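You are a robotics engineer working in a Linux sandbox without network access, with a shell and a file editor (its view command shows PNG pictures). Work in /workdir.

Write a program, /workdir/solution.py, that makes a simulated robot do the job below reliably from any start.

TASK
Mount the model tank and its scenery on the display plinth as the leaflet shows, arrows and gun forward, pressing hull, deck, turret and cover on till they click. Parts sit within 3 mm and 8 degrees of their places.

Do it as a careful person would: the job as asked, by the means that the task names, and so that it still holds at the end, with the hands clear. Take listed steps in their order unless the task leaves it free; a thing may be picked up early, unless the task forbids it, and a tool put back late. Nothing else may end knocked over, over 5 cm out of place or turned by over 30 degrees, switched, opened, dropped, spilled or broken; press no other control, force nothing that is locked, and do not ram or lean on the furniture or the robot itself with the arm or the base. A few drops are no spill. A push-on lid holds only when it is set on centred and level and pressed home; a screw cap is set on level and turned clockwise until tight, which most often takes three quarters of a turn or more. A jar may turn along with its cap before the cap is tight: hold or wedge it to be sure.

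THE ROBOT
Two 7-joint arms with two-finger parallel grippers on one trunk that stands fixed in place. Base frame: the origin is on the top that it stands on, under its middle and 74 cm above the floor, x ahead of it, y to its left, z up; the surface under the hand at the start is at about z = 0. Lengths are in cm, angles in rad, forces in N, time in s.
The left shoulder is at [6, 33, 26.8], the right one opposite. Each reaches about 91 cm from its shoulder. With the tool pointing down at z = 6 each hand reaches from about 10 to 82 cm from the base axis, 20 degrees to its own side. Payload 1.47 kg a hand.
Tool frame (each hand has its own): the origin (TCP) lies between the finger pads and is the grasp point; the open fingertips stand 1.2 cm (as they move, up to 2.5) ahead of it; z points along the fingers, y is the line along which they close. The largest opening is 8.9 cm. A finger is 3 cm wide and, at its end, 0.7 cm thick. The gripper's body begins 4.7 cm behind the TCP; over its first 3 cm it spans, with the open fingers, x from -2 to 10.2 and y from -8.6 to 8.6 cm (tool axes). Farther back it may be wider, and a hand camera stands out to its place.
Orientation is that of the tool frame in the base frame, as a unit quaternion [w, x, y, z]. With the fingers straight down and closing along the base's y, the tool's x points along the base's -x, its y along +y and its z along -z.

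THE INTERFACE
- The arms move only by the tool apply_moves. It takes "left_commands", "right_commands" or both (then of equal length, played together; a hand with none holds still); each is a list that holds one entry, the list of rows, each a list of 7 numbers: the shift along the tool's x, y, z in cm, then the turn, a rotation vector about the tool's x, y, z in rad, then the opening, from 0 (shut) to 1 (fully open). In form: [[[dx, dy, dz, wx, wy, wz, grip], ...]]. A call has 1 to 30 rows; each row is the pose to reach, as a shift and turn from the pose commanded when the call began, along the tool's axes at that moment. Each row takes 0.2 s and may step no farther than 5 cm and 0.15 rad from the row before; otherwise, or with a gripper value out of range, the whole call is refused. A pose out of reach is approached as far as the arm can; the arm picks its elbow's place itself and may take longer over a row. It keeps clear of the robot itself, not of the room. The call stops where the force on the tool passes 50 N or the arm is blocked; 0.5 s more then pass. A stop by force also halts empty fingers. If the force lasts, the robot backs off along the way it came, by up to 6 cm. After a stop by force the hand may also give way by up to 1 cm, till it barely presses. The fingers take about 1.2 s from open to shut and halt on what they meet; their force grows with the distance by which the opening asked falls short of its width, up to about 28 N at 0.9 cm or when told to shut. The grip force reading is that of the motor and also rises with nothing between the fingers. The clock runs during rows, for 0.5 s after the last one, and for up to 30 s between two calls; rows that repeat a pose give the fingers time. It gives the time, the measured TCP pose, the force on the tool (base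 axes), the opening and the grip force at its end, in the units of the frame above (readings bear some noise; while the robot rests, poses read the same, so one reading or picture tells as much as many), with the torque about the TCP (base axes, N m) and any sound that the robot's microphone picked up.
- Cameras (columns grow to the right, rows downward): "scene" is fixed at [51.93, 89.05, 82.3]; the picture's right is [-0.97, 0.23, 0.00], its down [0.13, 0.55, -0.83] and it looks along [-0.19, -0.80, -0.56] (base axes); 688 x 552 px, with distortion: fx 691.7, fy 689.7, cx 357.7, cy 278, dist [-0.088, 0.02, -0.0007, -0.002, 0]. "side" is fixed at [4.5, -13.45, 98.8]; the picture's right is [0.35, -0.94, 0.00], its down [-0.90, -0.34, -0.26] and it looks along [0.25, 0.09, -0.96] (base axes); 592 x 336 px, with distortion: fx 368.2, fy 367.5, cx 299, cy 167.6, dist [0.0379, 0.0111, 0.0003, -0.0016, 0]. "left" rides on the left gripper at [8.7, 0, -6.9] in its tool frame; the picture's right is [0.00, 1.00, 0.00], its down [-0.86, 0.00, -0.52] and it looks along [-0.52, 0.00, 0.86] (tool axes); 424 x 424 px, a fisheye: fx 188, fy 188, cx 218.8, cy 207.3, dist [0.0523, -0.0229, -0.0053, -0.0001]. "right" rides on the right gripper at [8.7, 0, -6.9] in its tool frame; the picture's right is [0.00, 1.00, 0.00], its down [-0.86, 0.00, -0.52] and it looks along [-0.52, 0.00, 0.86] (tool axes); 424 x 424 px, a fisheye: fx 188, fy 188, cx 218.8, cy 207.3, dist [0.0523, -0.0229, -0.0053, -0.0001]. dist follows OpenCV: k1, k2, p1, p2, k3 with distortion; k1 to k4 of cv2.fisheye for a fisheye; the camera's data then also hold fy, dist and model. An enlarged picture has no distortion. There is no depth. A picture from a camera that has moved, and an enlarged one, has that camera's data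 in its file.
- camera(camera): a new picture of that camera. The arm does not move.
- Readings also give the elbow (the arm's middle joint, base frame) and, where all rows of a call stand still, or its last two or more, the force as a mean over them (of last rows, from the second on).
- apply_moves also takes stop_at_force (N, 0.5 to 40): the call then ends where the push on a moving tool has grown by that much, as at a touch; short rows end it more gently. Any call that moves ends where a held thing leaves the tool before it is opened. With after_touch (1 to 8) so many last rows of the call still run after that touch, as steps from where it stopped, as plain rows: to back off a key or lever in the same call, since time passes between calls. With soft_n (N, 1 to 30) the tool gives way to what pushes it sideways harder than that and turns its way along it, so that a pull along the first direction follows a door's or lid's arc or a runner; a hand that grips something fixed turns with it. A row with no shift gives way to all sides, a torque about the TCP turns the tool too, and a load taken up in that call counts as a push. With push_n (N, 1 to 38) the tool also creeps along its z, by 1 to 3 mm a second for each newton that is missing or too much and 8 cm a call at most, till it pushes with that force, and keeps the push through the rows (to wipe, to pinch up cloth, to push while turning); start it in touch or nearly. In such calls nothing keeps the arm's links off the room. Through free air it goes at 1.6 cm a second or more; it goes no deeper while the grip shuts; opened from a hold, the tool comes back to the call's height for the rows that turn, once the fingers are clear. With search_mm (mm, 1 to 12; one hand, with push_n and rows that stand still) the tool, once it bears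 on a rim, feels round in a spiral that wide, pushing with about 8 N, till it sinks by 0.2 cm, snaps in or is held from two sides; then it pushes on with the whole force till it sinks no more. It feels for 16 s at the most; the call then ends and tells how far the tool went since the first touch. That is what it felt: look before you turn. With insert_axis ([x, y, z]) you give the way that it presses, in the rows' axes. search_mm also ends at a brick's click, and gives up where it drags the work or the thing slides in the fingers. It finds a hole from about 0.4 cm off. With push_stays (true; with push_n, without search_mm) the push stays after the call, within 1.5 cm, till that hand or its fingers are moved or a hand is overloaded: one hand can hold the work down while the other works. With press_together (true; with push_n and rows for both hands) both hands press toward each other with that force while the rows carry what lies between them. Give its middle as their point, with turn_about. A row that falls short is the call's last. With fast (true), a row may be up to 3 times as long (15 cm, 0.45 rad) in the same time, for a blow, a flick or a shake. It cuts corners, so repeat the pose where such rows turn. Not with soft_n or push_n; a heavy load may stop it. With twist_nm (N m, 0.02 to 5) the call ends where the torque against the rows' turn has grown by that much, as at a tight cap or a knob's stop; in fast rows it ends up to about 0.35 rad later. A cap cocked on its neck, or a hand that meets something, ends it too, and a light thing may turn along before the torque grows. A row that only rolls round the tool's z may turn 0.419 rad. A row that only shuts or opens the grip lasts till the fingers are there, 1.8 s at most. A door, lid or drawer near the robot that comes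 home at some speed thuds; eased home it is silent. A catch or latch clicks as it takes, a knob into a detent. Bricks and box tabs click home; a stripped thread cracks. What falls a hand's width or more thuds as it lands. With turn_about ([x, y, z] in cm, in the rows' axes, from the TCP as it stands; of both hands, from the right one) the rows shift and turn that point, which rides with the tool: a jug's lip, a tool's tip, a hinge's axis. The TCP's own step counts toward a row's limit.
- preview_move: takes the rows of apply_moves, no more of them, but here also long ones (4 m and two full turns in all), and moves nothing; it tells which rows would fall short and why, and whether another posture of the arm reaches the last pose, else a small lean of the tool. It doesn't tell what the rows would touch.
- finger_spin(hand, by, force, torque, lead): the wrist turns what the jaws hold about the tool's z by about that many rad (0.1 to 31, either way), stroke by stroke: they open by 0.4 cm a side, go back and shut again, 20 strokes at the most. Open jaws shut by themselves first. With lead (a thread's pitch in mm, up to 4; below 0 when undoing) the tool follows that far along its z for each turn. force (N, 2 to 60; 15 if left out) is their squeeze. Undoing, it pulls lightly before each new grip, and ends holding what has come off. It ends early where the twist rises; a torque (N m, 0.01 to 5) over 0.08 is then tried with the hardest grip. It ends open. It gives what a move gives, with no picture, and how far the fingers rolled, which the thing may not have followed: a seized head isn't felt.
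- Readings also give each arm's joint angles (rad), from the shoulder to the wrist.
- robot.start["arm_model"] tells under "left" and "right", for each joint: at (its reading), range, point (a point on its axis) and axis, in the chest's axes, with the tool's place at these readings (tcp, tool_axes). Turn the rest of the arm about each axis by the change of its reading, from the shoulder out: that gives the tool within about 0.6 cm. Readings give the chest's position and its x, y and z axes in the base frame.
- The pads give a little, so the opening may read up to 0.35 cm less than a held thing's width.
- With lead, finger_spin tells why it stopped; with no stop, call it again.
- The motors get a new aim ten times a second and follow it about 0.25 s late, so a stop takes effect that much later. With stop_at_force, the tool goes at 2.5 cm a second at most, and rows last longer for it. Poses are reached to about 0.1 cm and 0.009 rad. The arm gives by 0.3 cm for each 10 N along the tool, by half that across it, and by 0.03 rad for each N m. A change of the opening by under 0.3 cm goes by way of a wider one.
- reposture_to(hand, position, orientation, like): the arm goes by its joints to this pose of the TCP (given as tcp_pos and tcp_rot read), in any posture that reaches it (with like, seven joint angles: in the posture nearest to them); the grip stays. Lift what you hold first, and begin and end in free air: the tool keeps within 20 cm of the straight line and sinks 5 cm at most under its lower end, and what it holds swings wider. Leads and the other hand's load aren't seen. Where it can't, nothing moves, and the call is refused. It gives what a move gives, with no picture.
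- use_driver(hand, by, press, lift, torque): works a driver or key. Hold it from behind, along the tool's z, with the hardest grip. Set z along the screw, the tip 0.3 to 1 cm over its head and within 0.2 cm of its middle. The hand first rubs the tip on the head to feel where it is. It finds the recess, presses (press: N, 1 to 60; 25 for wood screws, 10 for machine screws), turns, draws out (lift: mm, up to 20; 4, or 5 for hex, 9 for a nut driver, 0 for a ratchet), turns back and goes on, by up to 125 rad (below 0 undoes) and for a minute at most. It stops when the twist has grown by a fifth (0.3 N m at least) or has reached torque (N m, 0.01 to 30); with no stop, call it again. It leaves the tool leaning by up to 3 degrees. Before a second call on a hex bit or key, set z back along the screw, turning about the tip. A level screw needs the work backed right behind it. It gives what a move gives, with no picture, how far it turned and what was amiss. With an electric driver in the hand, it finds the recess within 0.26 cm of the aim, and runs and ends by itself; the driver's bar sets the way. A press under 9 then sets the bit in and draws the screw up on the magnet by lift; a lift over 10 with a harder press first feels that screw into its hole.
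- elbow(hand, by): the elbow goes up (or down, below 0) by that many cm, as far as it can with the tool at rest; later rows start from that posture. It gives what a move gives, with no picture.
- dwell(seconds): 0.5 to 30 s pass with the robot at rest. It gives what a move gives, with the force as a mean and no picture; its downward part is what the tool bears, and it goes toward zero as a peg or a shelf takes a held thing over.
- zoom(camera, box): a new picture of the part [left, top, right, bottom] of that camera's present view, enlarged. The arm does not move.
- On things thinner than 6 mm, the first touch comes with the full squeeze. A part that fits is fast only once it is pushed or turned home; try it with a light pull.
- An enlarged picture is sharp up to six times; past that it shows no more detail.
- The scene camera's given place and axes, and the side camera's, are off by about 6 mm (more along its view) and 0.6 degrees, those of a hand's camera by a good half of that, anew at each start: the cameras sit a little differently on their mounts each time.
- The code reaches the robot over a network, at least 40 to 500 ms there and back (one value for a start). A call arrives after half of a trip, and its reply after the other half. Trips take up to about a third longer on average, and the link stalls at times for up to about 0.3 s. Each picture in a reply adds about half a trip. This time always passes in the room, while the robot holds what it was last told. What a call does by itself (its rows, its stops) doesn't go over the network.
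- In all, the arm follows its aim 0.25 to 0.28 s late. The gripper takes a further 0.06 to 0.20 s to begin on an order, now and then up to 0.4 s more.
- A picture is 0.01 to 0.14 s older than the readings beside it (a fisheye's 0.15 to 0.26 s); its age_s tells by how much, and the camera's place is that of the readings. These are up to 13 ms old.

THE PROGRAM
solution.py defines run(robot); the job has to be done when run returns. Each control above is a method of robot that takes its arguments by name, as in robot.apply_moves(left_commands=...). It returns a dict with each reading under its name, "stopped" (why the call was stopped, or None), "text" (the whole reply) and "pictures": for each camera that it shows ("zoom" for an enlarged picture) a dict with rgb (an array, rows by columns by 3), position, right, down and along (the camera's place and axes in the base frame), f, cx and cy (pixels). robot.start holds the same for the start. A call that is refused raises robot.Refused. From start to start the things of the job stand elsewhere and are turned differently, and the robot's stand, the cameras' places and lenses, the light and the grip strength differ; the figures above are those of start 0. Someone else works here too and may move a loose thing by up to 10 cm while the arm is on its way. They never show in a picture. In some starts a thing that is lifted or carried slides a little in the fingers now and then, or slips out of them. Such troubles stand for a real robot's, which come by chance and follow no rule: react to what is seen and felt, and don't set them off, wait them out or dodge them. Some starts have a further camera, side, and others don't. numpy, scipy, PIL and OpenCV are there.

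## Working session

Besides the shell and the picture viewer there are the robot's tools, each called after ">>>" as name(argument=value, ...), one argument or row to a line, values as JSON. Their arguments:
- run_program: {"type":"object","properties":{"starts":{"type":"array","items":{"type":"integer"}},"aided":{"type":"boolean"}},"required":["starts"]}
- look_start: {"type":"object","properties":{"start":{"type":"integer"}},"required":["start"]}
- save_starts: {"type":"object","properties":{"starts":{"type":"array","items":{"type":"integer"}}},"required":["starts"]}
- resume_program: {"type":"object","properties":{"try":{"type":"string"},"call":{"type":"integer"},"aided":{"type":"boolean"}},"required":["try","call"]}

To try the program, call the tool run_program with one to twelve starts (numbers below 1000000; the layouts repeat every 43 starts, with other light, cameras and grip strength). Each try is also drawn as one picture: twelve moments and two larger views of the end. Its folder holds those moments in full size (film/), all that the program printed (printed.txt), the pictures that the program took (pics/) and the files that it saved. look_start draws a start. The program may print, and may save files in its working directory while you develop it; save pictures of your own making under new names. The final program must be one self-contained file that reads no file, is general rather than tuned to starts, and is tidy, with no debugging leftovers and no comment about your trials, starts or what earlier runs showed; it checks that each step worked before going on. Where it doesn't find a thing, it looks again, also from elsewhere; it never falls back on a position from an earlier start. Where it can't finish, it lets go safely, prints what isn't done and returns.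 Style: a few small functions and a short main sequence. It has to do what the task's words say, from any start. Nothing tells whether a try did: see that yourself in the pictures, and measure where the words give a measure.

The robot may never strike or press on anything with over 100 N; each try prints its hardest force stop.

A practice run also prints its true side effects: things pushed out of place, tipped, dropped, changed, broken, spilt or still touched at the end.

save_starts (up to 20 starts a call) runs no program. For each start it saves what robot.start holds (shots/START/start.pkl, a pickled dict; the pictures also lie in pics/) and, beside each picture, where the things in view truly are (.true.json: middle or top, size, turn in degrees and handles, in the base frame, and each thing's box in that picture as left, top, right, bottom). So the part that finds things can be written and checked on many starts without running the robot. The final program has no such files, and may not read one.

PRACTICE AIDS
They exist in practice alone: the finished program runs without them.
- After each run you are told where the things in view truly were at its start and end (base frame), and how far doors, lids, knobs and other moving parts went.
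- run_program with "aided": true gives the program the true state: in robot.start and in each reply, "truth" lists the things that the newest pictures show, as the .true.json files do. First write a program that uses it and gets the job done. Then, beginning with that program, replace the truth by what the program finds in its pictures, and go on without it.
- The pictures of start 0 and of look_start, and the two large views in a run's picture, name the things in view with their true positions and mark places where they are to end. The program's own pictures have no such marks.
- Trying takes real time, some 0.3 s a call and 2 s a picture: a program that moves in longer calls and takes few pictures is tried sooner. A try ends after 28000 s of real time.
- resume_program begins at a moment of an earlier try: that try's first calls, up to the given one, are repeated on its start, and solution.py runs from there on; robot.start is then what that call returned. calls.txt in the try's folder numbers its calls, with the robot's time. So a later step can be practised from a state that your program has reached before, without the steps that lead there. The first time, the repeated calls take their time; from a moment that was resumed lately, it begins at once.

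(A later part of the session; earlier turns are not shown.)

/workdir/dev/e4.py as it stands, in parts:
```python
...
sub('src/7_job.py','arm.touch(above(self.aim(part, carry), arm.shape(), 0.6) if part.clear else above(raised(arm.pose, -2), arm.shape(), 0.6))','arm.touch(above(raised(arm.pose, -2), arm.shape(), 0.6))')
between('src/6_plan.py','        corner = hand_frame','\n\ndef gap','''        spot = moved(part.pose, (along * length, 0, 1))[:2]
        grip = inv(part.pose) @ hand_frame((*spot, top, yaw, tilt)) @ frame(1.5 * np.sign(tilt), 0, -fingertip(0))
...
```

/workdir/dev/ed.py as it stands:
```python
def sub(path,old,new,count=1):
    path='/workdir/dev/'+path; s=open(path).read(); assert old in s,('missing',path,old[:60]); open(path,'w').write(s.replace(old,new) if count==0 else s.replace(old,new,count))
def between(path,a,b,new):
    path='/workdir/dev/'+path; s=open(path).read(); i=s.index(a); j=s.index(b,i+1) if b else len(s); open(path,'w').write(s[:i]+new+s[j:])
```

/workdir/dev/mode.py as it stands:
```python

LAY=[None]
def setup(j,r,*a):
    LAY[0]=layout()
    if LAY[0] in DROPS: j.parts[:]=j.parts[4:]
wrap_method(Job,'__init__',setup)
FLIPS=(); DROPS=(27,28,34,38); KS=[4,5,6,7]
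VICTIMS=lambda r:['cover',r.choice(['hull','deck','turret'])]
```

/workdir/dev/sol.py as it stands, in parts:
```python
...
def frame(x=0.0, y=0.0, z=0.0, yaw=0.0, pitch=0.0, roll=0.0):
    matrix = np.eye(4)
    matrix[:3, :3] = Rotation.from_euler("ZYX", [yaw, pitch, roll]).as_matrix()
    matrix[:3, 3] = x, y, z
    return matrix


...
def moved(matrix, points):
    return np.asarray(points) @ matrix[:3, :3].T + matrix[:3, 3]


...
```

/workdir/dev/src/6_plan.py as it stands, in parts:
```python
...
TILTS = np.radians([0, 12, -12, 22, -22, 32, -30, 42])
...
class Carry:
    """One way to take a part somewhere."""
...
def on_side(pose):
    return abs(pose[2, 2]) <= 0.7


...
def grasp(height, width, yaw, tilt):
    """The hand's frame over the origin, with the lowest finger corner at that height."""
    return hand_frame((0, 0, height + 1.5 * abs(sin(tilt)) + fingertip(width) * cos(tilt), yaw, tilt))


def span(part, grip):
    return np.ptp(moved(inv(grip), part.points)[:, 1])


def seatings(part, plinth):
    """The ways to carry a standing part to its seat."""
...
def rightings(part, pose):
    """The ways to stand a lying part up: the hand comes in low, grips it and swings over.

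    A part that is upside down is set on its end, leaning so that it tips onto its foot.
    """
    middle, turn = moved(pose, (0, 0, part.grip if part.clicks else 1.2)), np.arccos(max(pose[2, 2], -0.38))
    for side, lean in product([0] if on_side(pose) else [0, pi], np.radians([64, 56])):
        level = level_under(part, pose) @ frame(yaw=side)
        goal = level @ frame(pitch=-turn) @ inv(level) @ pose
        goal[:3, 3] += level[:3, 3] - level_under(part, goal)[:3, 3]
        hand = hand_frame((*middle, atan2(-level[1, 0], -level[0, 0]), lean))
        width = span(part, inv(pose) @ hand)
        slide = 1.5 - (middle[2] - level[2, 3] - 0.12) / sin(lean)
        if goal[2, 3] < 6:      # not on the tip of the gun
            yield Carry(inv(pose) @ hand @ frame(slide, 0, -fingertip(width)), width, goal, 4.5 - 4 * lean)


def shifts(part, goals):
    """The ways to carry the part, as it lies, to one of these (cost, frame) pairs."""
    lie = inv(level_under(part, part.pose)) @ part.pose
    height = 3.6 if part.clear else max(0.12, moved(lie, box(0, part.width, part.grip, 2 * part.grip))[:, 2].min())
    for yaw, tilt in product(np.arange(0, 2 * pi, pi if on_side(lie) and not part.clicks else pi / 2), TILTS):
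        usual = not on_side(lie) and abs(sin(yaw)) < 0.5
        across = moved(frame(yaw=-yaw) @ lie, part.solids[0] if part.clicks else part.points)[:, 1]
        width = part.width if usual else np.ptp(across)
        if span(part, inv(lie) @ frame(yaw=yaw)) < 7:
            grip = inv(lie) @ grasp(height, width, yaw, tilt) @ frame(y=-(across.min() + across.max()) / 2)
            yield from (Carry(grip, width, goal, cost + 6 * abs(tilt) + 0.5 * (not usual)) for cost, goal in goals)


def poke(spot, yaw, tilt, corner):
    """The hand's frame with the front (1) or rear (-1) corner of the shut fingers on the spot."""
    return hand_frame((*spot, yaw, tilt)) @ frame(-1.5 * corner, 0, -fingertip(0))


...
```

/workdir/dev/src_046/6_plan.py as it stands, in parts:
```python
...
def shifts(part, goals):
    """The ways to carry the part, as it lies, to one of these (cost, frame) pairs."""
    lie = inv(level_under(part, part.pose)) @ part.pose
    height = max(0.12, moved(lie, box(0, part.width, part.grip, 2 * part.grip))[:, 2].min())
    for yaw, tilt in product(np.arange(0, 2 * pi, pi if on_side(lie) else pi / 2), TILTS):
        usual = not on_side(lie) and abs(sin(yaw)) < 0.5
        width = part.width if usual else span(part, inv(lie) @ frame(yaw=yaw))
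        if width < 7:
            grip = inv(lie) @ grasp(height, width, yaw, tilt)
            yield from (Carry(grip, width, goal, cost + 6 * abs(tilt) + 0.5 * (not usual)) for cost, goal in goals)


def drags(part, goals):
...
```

```bash
cd /workdir/dev; cat harness.py drop.py; head -c 1500 layouts.py; cat q1.py; cat lg.py tr.py st.py ck.py rg.sh ed.py
```

```text
# ================================================================ DEV HARNESS
import pickle, time, traceback, builtins
TN={'plinth':'display plinth','wall':'miniature brick wall','name plate':'name plate','drums':'miniature oil drums','tree':'miniature fir tree','hull':'tracked lower hull','deck':'model deck','turret':'model turret','cover':'clear display cover'}
TRUTH={}; PICS=[]; LOG=[]; CALLS=[0]; JOB=[]; TAG=['']; AIDED=[0]
np.set_printoptions(precision=3,suppress=True,linewidth=200)
def log(*a): LOG.append('[%d] '%CALLS[0]+' '.join(str(x) for x in a))
def print(*a): log('PRINT',*a,'%.2f'%LAST[0][0] if 'no longer' in a[0] else ''); builtins.print(*a)
def true_pose(name):
    t=TRUTH.get(TN[name])
    if t is None: return None
    return frame(*t['centre'][:2],max(0,t['foot_top_z'][0]) if t['foot_top_z'][0]>.3 else 0,np.radians(t['yaw']))@frame({'hull':.08,'turret':2.9}.get(name,0))
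def brief(T): return None if T is None else np.r_[T[:3,3],np.degrees(Rotation.from_matrix(T[:3,:3]).as_euler('ZYX'))].round(2)
def tr(name):
    t=TRUTH.get(TN[name]); return None if t is None else (t['centre'],t['yaw'],t['tilt'],t['foot_top_z'])
class Spy:
    def __init__(s,robot):
        s.last=dict(robot.start); s.robot=robot; s.start=robot.start; s.Refused=robot.Refused; s.note(robot.start)
    def note(s,o):
        for t in o.get('truth') or []:
            old=TRUTH.get(t['name']); held=[TN[a.load.name] for j in JOB for a in j.arms if a.load]
            if old and t['name'] in TN.values() and t['name'] not in held and (norm(np.subtract(old['centre'],t['centre']))>.19): (t['name']==TN['plinth'] or not any(TN[p.name]==t['name'] for j in JOB for p in j.seats)) and log('MOVED',t['name'],old['centre'],old['yaw'],'->',t['centre'],t['yaw'],t['tilt'])
            TRUTH[t['name']]=t
    def __getattr__(s,name):
        def call(**kw):
            o=getattr(s.robot,name)(**kw)
            if name=='preview_move':
                if 'every row' not in o['text']: log('preview',list(kw)[0][:5],o['text'][28:110].replace('\n',' '))
                return o
            CALLS[0]+=1; s.note(o); s.last.update(o)
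            for sd in ('left','right'):
                if sd+'_commands' in kw and o[sd+'_elbow'][2]<34: log('WARN elbow',sd,o[sd+'_elbow'],o[sd+'_tcp_pos'],o[sd+'_joint angles'])
            if 'leant' in o['text']: log('WARN',[l for l in o['text'].split('\n') if 'leant' in l])
            side=next((k.split('_')[0] for k in kw if k.endswith('_commands')),None)
            if side and (o['stopped'] and 'force on the tool changed' not in o['stopped'] or o.get('heard') and o['heard']!='snap' or any('out of reach' in k for k in o) or VERBOSE):
                log('  ',side,np.array(o[side+'_tcp_pos']),'F',o[side+'_force'],'w',o[side+'_width'],str(o['stopped'])[:70],'HEARD '+str(o['heard']) if o.get('heard') else '',['SHORT' for k in o if 'out of reach' in k] or '')
            return o
        return call
VERBOSE=False
def wrap_method(cls,name,after=None,before=None):
    f=getattr(cls,name)
    def g(self,*a,**k):
        if before: before(self,*a,**k)
        r=f(self,*a,**k)
        if after: after(self,r,*a,**k)
        return r
    setattr(cls,name,g)
def keep(arm,view,*a,**k):
    p=dict(view.picture); p['rgb']=cv2.imencode('.png',p['rgb'])[1]
    st=[f.name for f in traceback.extract_stack() if f.name not in('g','keep','run','<module>')][-4:]
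    PICS.append(dict(pic=p,side=arm.side,call=CALLS[0],opening=arm.opening,truth=dict(TRUTH),err=arm.mount_error,load=arm.load and arm.load.name,hold=arm.hold,stack=st,tag=TAG[0],poses={q.name:q.pose for q in JOB[0].kit}))
wrap_method(Arm,'look',keep)
wrap_method(Job,'__init__',lambda j,r,*a:JOB.append(j))
wrap_method(Job,'calibrate',lambda j,r:log('calibrated',j.arm.side,j.arm.mount_error,err(j.plinth)))
wrap_method(Job,'work_on',lambda j,r,p:p in j.seats and (AIDED[0] and j.arm.look(moved(j.others(None)[p],p.points)),log('DONE',p.name,rel(p))) or not r and log('GAVE UP',p.name,tr(p.name)),lambda j,p,*a:TAG[0]!=p.name and (TAG.__setitem__(0,p.name),log('=====',p.name,'t',getattr(j.right.robot,'last',{}).get('time_s') if CALLS[0] else 0)))
wrap_method(Job,'drag',lambda j,r,p,c:log('DRAGGED',brief(c.goal)[:3],tr(p.name)))
wrap_method(Job,'in_seat',lambda j,r,p:(not r or LAST[0][0]<.6) and log('WARN in_seat',p.name,'%.2f'%LAST[0][0],rel(p)))
wrap_method(Arm,'untangle',lambda a,r:log('WARN untangled',a.side))
def err(p,pose=None):
    t=true_pose(p.name); pose=p.pose if pose is None else pose
    if t is None: return brief(pose).tolist()
    if tr(p.name)[2]>5 or not upright(pose): return brief(level_under(p,pose))[:4].tolist(),'up' if upright(pose) else 'lying',tr(p.name)
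    return 'err',brief(inv(t)@pose)[:4].tolist()
wrap_method(Job,'inspect',lambda j,r,p,pl:log('inspect',p.name,pl.round(0),'%.2f'%r[0],'LOW' if r[0]<p.par else '',err(p,r[1])))
LAST=[0]
_matches=matches
def matches(*a):
    for x in _matches(*a): LAST[0]=x; yield x
wrap_method(Job,'measure',lambda j,r,p:log('measure',p.name,'%.2f'%LAST[0][0],'fit moved %.2f'%norm((p.pose-LAST[0][1])[:2,3]),err(p)))
wrap_method(Job,'choose',lambda j,r,p,c,l:log('choose',l,r and (j.arm.side,hand_pose(p.pose@r.grip).round(2).tolist(),hand_pose(r.goal@r.grip).round(2).tolist(),round(j.ranked(p,p.pose,[r])[0][0],1))))
wrap_method(Job,'pick',lambda j,r,p,c:log('picked w',j.arm.opening,j.arm.robot.last[j.arm.side+'_finger_force'],round(j.arm.grip*8.9,2)))
wrap_method(Job,'put_down',lambda j,r,g:log('put_down',brief(g),tr(TAG[0])))
wrap_method(Arm,'touch',lambda a,r,g,f=0:log('   touch %.2f'%r,a.robot.last[a.side+'_force'],a.clicks,rel(next(p for p in JOB[0].kit if p.name==TAG[0]))))
wrap_method(Arm,'wiggle',lambda a,r,g,rr,f:log('   wiggle %d %.2f'%(len(rr),a.at[2,3]-g[2]),a.clicks))
wrap_method(Job,'press',lambda j,r,p,h:log('PRESSED',p.name,j.arm.clicks,rel(p)))
def rel(p):
    if true_pose('plinth') is None or true_pose(p.name) is None: return ''
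    return 'off',(brief(inv(true_pose('plinth')@frame(*p.seat))@true_pose(p.name))[:4]).tolist(),'tilt',tr(p.name)[2]
HELD={}
def after_play(arm,r,poses,**k):
    if arm.load and TN[arm.load.name] in TRUTH:
        t=TRUTH[TN[arm.load.name]]; p=np.r_[moved(inv(arm.at),t['centre']),t['tilt']]
        old=HELD.get(id(arm.load))
        if old is None or old[1]!=GRASPS[0] or abs(p-old[0])[:3].max()>.17 or abs(p-old[0])[3]>1:
            if old is not None and old[1]==GRASPS[0]: log('SLID',arm.load.name,(p-old[0]).round(2),'hand tilt %.2f'%arm.pose[4],'z %.1f'%arm.pose[2],'tilt',t['tilt'])
            HELD[id(arm.load)]=(p,GRASPS[0])
    if r and 'stop_at_force' in k and 'touch' not in [f.name for f in traceback.extract_stack()]: log('WARN guard',(arm.at[:3,3]-poses[-1][:3]).round(2),k['stop_at_force'],'F',arm.robot.last[arm.side+'_force'])
GRASPS=[0]
def after_open(arm,r,w=9):
    if 'click'==traceback.extract_stack()[-3].name and w<arm.opening-.05: log('light grip',arm.robot.last[arm.side+'_finger_force'])
    if w==0:
        GRASPS[0]+=1
        for q in JOB[0].kit:
            t=TRUTH.get(TN[q.name])
            if t: HELD[id(q)]=(np.r_[moved(inv(arm.at),t['centre']),t['tilt']],GRASPS[0])
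wrap_method(Arm,'play',after_play); wrap_method(Arm,'open',after_open)
_run=run
def run(robot):
    t=time.time(); c=time.process_time(); AIDED[0]='truth' in robot.start
    try: _run(Spy(robot))
    except Exception: log('CRASH',traceback.format_exc()); builtins.print('CRASH')
    finally:
        log('END real %.0f cpu %.0f pics %d'%(time.time()-t,time.process_time()-c,len(PICS)))
        open('log.txt','w').write('\n'.join(LOG)+'\n'); pickle.dump(PICS,open('views.pkl','wb'))

# deliberate drops (practice only)
import random
RNG=random.Random(); DROPPED=set()
_insert=Job.insert
def insert(job,part,seat):
    arm=job.arm
    if LAY[0] not in DROPS: return _insert(job,part,seat)
    if not DROPPED: RNG.seed(str(job.robot.start['right_tcp_pos'])+str(job.robot.start['left_force'])); DROPPED.update({p.name for p in job.kit}-set(VICTIMS(RNG)))
    if part.name not in DROPPED:
        DROPPED.add(part.name)
        R=arm.route(arm.pose,above(arm.unwound(hand_pose(job.plinth.pose@seat@inv(arm.hold))),arm.shape()),arm.shape())
        k=RNG.choice(KS); poses=[arm.pose]
        for g in R[:k]:
            ch=g-poses[-1]; c=int(max(norm(ch[:3])/4,norm(ch[3:])/.13))+1; poses.extend(np.linspace(poses[-1],g,c+1)[1:])
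        if len(poses)>8: arm.move(*poses[1:-7]); poses=poses[-8:]
        rows=arm.rows(poses[1:]+poses[-1:]*2)
        for r in list(rows.values())[0][0][-5:]: r[6]=min(1,(arm.opening+1.5)/8.9)
        arm.read(arm.robot.apply_moves(**rows)); arm.track(poses[-1]); arm.open(0); log('DROP',part.name,k); arm.move(arm.pose)
    return _insert(job,part,seat)
Job.insert=insert

LAYOUTS={0: {'plinth': [29.6, -13.4], 'wall': [33.8, 7.0], 'name plate': [43.3, -4.6], 'drums': [19.9, -2.7], 'tree': [48.4, -7.3], 'hull': [8.2, -18.5], 'deck': [22.1, -27.9], 'turret': [43.6, -27.7], 'cover': [18.4, 11.4]}, 1: {'plinth': [15.2, -11.3], 'wall': [42.4, -27.4], 'name plate': [46.4, -36.4], 'drums': [30.8, -1.8], 'tree': [29.2, -8.9], 'hull': [24.6, -32.4], 'deck': [37.1, -25.6], 'turret': [42.8, -13.0], 'cover': [29.2, 21.3]}, 2: {'plinth': [19.4, -0.6], 'wall': [10.5, -21.1], 'name plate': [42.6, -13.5], 'drums': [37.1, -14.3], 'tree': [50.0, -14.1], 'hull': [22.8, -22.6], 'deck': [37.5, -22.7], 'turret': [28.6, -11.7], 'cover': [30.8, 21.2]}, 3: {'plinth': [18.0, -11.3], 'wall': [40.2, -36.6], 'name plate': [35.9, 14.4], 'drums': [36.3, -30.4], 'tree': [34.3, -3.7], 'hull': [20.2, -29.2], 'deck': [32.9, -13.5], 'turret': [44.3, -18.9], 'cover': [19.4, 18.0]}, 4: {'plinth': [28.6, -8.7], 'wall': [25.2, 6.1], 'name plate': [38.8, -9.0], 'drums': [37.9, 1.6], 'tree': [20.9, -13.0], 'hull': [19.3, -23.6], 'deck': [32.6, -26.7], 'turret': [46.2, -12.5], 'cover': [43.1, 19.9]}, 5: {'plinth': [30.7, -9.5], 'wall': [39.8, 3.3], 'name plate': [27.6, -28.7], 'drums': [48.3, 9.1], 'tree': [46.4, -20.8], 'hull': [20.5, -25.5], 'deck': [36.5, -27.7], 'turret': [47.0, -32.3], 'cover': [27.1, 22.0]}, 6: {'plinth': [21.7, -1.9], 'wall': [31.1, 6.9], 'name plate': [34.7, -5.8], 'drums': [45.1, -36.5],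 'tree': [37.1, 10.4], 'hull': [37.7, -15.6], 'deck': [37.2, -31.9], 'turrfrom pl import *
import time
j=mkjob(27)
for p in j.parts[:7]: j.seats[p]=frame(*p.seat)
for p in (j.parts[7],j.parts[6],j.parts[4]):
    j.seats.pop(p,0)
    p.pose=frame(31.9,-22.1,0,np.radians(26))@p.rests()[1]; t=time.time()
    for name,cs in (('onward',j.onward(p,p.pose)),('shift',shifts(p,j.handy_places(p))),('drag',drags(p,j.open_places(p)))):
        for c,a,k in j.ranked(p,p.pose,cs)[:1]: print(p.name,name,a.side,round(c,1),k.width,hand_pose(p.pose@k.grip).round(1),hand_pose(k.goal@k.grip).round(1),brief(p.pose)[:3],round(time.time()-t,1))
j=mkjob(36); p=j.parts[4]
for c,a,k in j.ranked(p,p.pose,drags(p,j.open_places(p)))[:2]: print(a.side,round(c,1),k.width,hand_pose(p.pose@k.grip).round(1),hand_pose(k.goal@k.grip).round(1))
import sys,glob,re
# compact log view: lg.py run [starts] ; env V=1 for more
import os
pat=os.environ.get('P','PRINT|CRASH|Error|GAVE|HEARD|stopped|SHORT|END|LOW|put_down|WARN')
for st in (sys.argv[2:] or ['*']):
  for f in sorted(glob.glob('/workdir/runs/%03d_start%s/log.txt'%(int(sys.argv[1]),st)),key=lambda f:int(f.split('start')[1].split('/')[0])):
    L=open(f).read().split('\n'); cur=None; n={}
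    for l in L:
        if '=====' in l: cur=l.split('===== ')[1].split(' t ')[0][-5:]
        if ' wiggle ' in l: n[cur]=n.get(cur,0)+1
    print('##',f.split('/')[-2],'wiggles',' '.join('%s:%d'%x for x in n.items()))
    seen={}
    for l in L:
        key=re.sub(r'[-\d\s.,]','',l)[:22]; seen[key]=seen.get(key,0)+1
        if re.search(pat,l) and seen[key]<=int(os.environ.get('N',2)): print('  ',re.sub(' +',' ',l)[:int(os.environ.get('W',170))])
import sys,glob,re
# story of setbacks
for f in sorted(glob.glob('/workdir/runs/%03d_start%s/log.txt'%(int(sys.argv[1]),sys.argv[2] if len(sys.argv)>2 else '*'))):
    o=f.split('/')[-2]; on=0
    for l in open(f):
        if '=====' in l: on=0
        if 'DROP' in l: o+='\n  '+l.strip()+':'; on=1
        elif 'PRINT Setback' in l and not (on and 'slipped' in l and o.endswith(':')): o+=('' if on else '\n  ')+' <'+l.split('Setback: the ')[-1].strip()[:34]+l.split()[0]+'>'; on=1
        elif on and 'inspect' in l:
            m=re.search(r"\] ([-\d.]+) ",l[8:]); t=re.search(r"'(up|lying)', \(\[.*?, (\S+)\], \S+, (\d+)",l); e=re.search(r"'err', \[(.*)\]",l)
            o+=' i'+m[1][1:]+(':%s/t%s/z%s'%(t[1][0],t[3],t[2]) if t else ':ok' if e and max(abs(float(x)) for x in e[1].split(',')[:3])<.8 else ':x')
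        elif on and 'put_down' in l: o+=' put(t%s)'%re.search(r'\], \S+, (\d+), \[',l)[1]
        elif 'DRAGGED' in l: o+=' drag(t%s)'%re.search(r'\], \S+, (\d+), \[',l)[1]
        elif on and 'DONE' in l: o+=' DONE'
        elif 'GAVE' in l or 'CRASH' in l or 'leant' in l: o+=' '+l.strip()[:40]
    print('\n'.join(x[:420] for x in o.split('\n')))
import sys,glob,re,numpy as np
D={}
for r in sys.argv[1:]:
  for f in glob.glob('/workdir/runs/%03d_start*/log.txt'%int(r)):
    cur=''
    for l in open(f):
        if '=====' in l: cur=l.split('===== ')[1].split(' t ')[0]
        m=re.search(r"measure (.*?) ([\d.]+) +fit.*'err', \[(.*)\]",l)
        if m:
            e=[float(x) for x in m[3].split(',')]; e[3]=(e[3]+90)%180-90
            D.setdefault(m[1]+('/'+cur if m[1]=='plinth' else ''),[]).append([float(m[2]),e[0],e[1],e[3]])
for k,v in sorted(D.items()):
    v=np.array(v); print('%-18s n%3d like %.2f-%.2f  rms %s max %s'%(k,len(v),v[:,0].min(),v[:,0].max(),np.sqrt((v[:,1:]**2).mean(0)).round(2),abs(v[:,1:]).max(0).round(2)))
import sys,glob,re
# one line per part: touches (t height), wiggles (w), clicks
for f in sorted(glob.glob('/workdir/runs/%03d_start%s/log.txt'%(int(sys.argv[1]),sys.argv[2] if len(sys.argv)>2 else '*'))):
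    o=f.split('/')[-2]; c=0
    for l in open(f):
        if '=====' in l: o+=' | '+l.split('===== ')[1].split(' t ')[0][-5:]+':'
        m=re.search(r'touch (\S+) \[.*?\] (-?\d+)',l); w=re.search(r'wiggle (\d+) (\S+) (-?\d+)',l)
        if m: o+=' t'+m[1].replace('0.','.')
        if w: o+=' w'+w[2].replace('0.','.')
        if 'PRESSED' in l: o+='P'
        if 'light grip' in l: o+=' g'+l.split()[-1]
        if 'pop' in l: o+=' POP'
        if 'measure plinth' in l: o+=' ^'
        k=int(m[2]) if m else int(w[3]) if w else c
        if k>c: o+='!'
        c=k
    print(o[:int(sys.argv[3]) if len(sys.argv)>3 else 520])
#!/bin/bash
# rg.sh run start from to
awk -F'[][]' -v a=$3 -v b=$4 '$2>=a && $2<=b' /workdir/runs/$(printf %03d $1)_start$2/log.txt | grep -v " now " | sed 's/  */ /g; s/np.float64//' | cut -c1-${W:-170}
def sub(path,old,new,count=1):
    path='/workdir/dev/'+path; s=open(path).read(); assert old in s,('missing',path,old[:60]); open(path,'w').write(s.replace(old,new) if count==0 else s.replace(old,new,count))
def between(path,a,b,new):
    path='/workdir/dev/'+path; s=open(path).read(); i=s.index(a); j=s.index(b,i+1) if b else len(s); open(path,'w').write(s[:i]+new+s[j:])
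```

```bash
cd /workdir/dev; cat > /tmp/e.py <<'E'
from ed import *
between('src/6_plan.py','    for yaw, tilt in product(np.arange(0, 2 * pi','\n\ndef poke','''    for yaw, tilt in product(np.arange(0, 2 * pi, pi if on_side(lie) else pi / 2), TILTS):
        usual = not on_side(lie) and abs(sin(yaw)) < 0.5
        across = moved(frame(yaw=-yaw) @ lie, part.points)[:, 1]
        if np.ptp(across) < 7:
            width = part.width if usual else np.ptp(across)
            grip = inv(lie) @ grasp(height, width, yaw, tilt) @ frame(y=-(across.min() + across.max()) / 2)
            yield from (Carry(grip, width, goal, cost + 6 * abs(tilt) + 0.5 * (not usual)) for cost, goal in goals)
''')
sub('src/6_plan.py','''def span(part, grip):
    return np.ptp(moved(inv(grip), part.points)[:, 1])


''','')
sub('src/6_plan.py','width = span(part, inv(pose) @ hand)','width = np.ptp(moved(inv(hand) @ pose, part.points)[:, 1])')
E
PYTHONPATH=. python3 /tmp/e.py; ./build.sh harness.py layouts.py mode.py flip.py drop.py; python3 q1.py; cat flip.py; cat pl.py
```

```text
1238 sol.py
cover onward right 0.3 0 [ 31.2 -20.6   8.2   2.    0. ] [ 28.3 -14.6   3.2   2.    0. ] [ 31.462 -21.201   2.9  ] 0.6
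cover drag right 3.4 0 [ 33.4 -23.1   8.5   0.8   0.2] [ 31.1 -17.6   8.5   0.8   0.2] [ 31.462 -21.201   2.9  ] 1.1
turret onward right 12.1 0 [ 31.2 -20.6   5.8   2.    0. ] [ 29.3 -16.8   3.2   2.    0. ] [ 31.463 -21.205   1.758] 0.6
turret drag right 15.9 0 [ 32.5 -21.2   6.1   0.8   0.2] [ 30.2 -15.7   6.1   0.8   0.2] [ 31.463 -21.205   1.758] 1.2
hull onward right 12.4 0 [ 31.2 -20.6   6.5   2.    0. ] [ 29.  -16.2   3.2   2.    0. ] [ 31.462 -21.201   2.05 ] 0.6
hull drag right 16.3 0 [ 32.  -21.3   6.8   1.6   0.2] [ 29.7 -15.7   6.8   1.6   0.2] [ 31.462 -21.201   2.05 ] 1.2
right 4.6 0 [ 20.4 -31.6   4.6   0.   -0.4] [ 26.  -33.9   4.6   0.   -0.4]
right 4.7 0 [ 20.6 -31.9   4.6   0.8  -0.4] [ 26.1 -34.2   4.6   0.8  -0.4]

# deliberate flips (practice only)
_init=Job.__init__; FLIP=set()
def init(job,robot):
    _init(job,robot)
    if layout() in FLIPS: job.parts[:]=job.parts[4:7]; FLIP.update(job.parts)
Job.__init__=init
_advance=Job.advance
def advance(job,part):
    if part in FLIP:
        part.pose=part.pose@part.lying(0,180); log('FLIP',part.name)
    _advance(job,part)
    if LAY[0] not in FLIPS: return
    job.arm.look()
    if tr(part.name)[2]>45 or part.tries>2: FLIP.discard(part)
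    log('now',tr(part.name))
Job.advance=advance
# offline planner check on all layouts with true poses
from off import *
import json
from multiprocessing import Pool
class R:
    Refused=KeyError
def things(s):
    T={}
    for f in glob.glob('/workdir/shots/%d/pics/*.true.json'%s):
        J=json.load(open(f)); J=J if isinstance(J,list) else J.get('things',J)
        for t in J: T[t['name']]=t
    return T
def mkjob(s):
    r=R(); r.start=pickle.load(open('/workdir/shots/%d/start.pkl'%s,'rb')); j=Job(r); v=dict(truth=things(s))
    for p in j.kit:
        p.pose=true_pose(v,p.name); p.known=True; p.lost=False
        if p.pose is not None: j.places.append(p.pose[:2,3])
    return j
def one(s):
    j=mkjob(s); out=[]
    if j.plinth.pose is None: return s,'no plinth'
    for p in j.parts:
        if p.pose is None: out.append('?'); continue
        c,a,k=j.ranked(p,p.pose,j.onward(p,p.pose))[0]; t='%s%.1f'%(a.side[0],c)
        if c>7:
            c2,a2,k2=j.ranked(p,p.pose,shifts(p,j.handy_places(p)))[0]
            t='[%s %s %s: %s%.1f'%(p.name,brief(p.pose)[[0,1,3]].round(),t,a2.side[0],c2)
            if min(c,c2)>7.5:
                for c3,a3,k3 in j.ranked(p,p.pose,drags(p,j.open_places(p)))[:1]: t+=' drag %s%.1f %s %s'%(a3.side[0],c3,hand_pose(p.pose@k3.grip).round(1),(k3.goal-p.pose)[:2,3].round(1))
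            t+=']'
        out.append(t); j.seats[p]=inv(j.plinth.pose)@k.goal
    return s,brief(j.plinth.pose)[[0,1,3]].round(),' '.join(out)
if __name__=='__main__':
    for r in Pool().map(one,[int(a) for a in sys.argv[1:]] or range(43)): print(*r)
```

```bash
cd /workdir/dev; cat > /tmp/e.py <<'E'
from ed import *
sub('src/6_plan.py','pi if on_side(lie) else pi / 2','pi if on_side(lie) and not part.clicks else pi / 2')
E
PYTHONPATH=. python3 /tmp/e.py; ./build.sh harness.py layouts.py mode.py flip.py drop.py; python3 q1.py
```

```text
1238 sol.py
cover onward right 0.3 0 [ 31.2 -20.6   8.2   2.    0. ] [ 28.3 -14.6   3.2   2.    0. ] [ 31.462 -21.201   2.9  ] 0.6
cover shift right 0.7 5.800000000000006 [ 32.7 -23.8   5.7   0.5   0. ] [ 25.1 -54.8   5.7  -2.4   0. ] [ 31.462 -21.201   2.9  ] 0.9
cover drag right 3.4 0 [ 33.4 -23.1   8.5   0.8   0.2] [ 31.1 -17.6   8.5   0.8   0.2] [ 31.462 -21.201   2.9  ] 1.5
turret onward right 12.1 0 [ 31.2 -20.6   5.8   2.    0. ] [ 29.3 -16.8   3.2   2.    0. ] [ 31.463 -21.205   1.758] 0.7
turret shift right 14.1 1.6686035326329354 [ 31.8 -21.9   2.6   0.5   0. ] [ 26.6 -56.3   2.6  -2.4   0. ] [ 31.463 -21.205   1.758] 0.9
turret drag right 15.9 0 [ 32.5 -21.2   6.1   0.8   0.2] [ 30.2 -15.7   6.1   0.8   0.2] [ 31.463 -21.205   1.758] 1.6
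hull onward right 12.4 0 [ 31.2 -20.6   6.5   2.    0. ] [ 29.  -16.2   3.2   2.    0. ] [ 31.462 -21.201   2.05 ] 0.7
hull shift right 14.6 1.800000000000003 [ 31.9 -22.    2.6   0.5   0. ] [ 26.5 -56.2   2.6  -2.4   0. ] [ 31.462 -21.201   2.05 ] 0.9
hull drag right 16.3 0 [ 32.  -21.3   6.8   1.6   0.2] [ 29.7 -15.7   6.8   1.6   0.2] [ 31.462 -21.201   2.05 ] 1.5
right 4.6 0 [ 20.4 -31.6   4.6   0.   -0.4] [ 26.  -33.9   4.6   0.   -0.4]
right 4.7 0 [ 20.6 -31.9   4.6   0.8  -0.4] [ 26.1 -34.2   4.6   0.8  -0.4]
```

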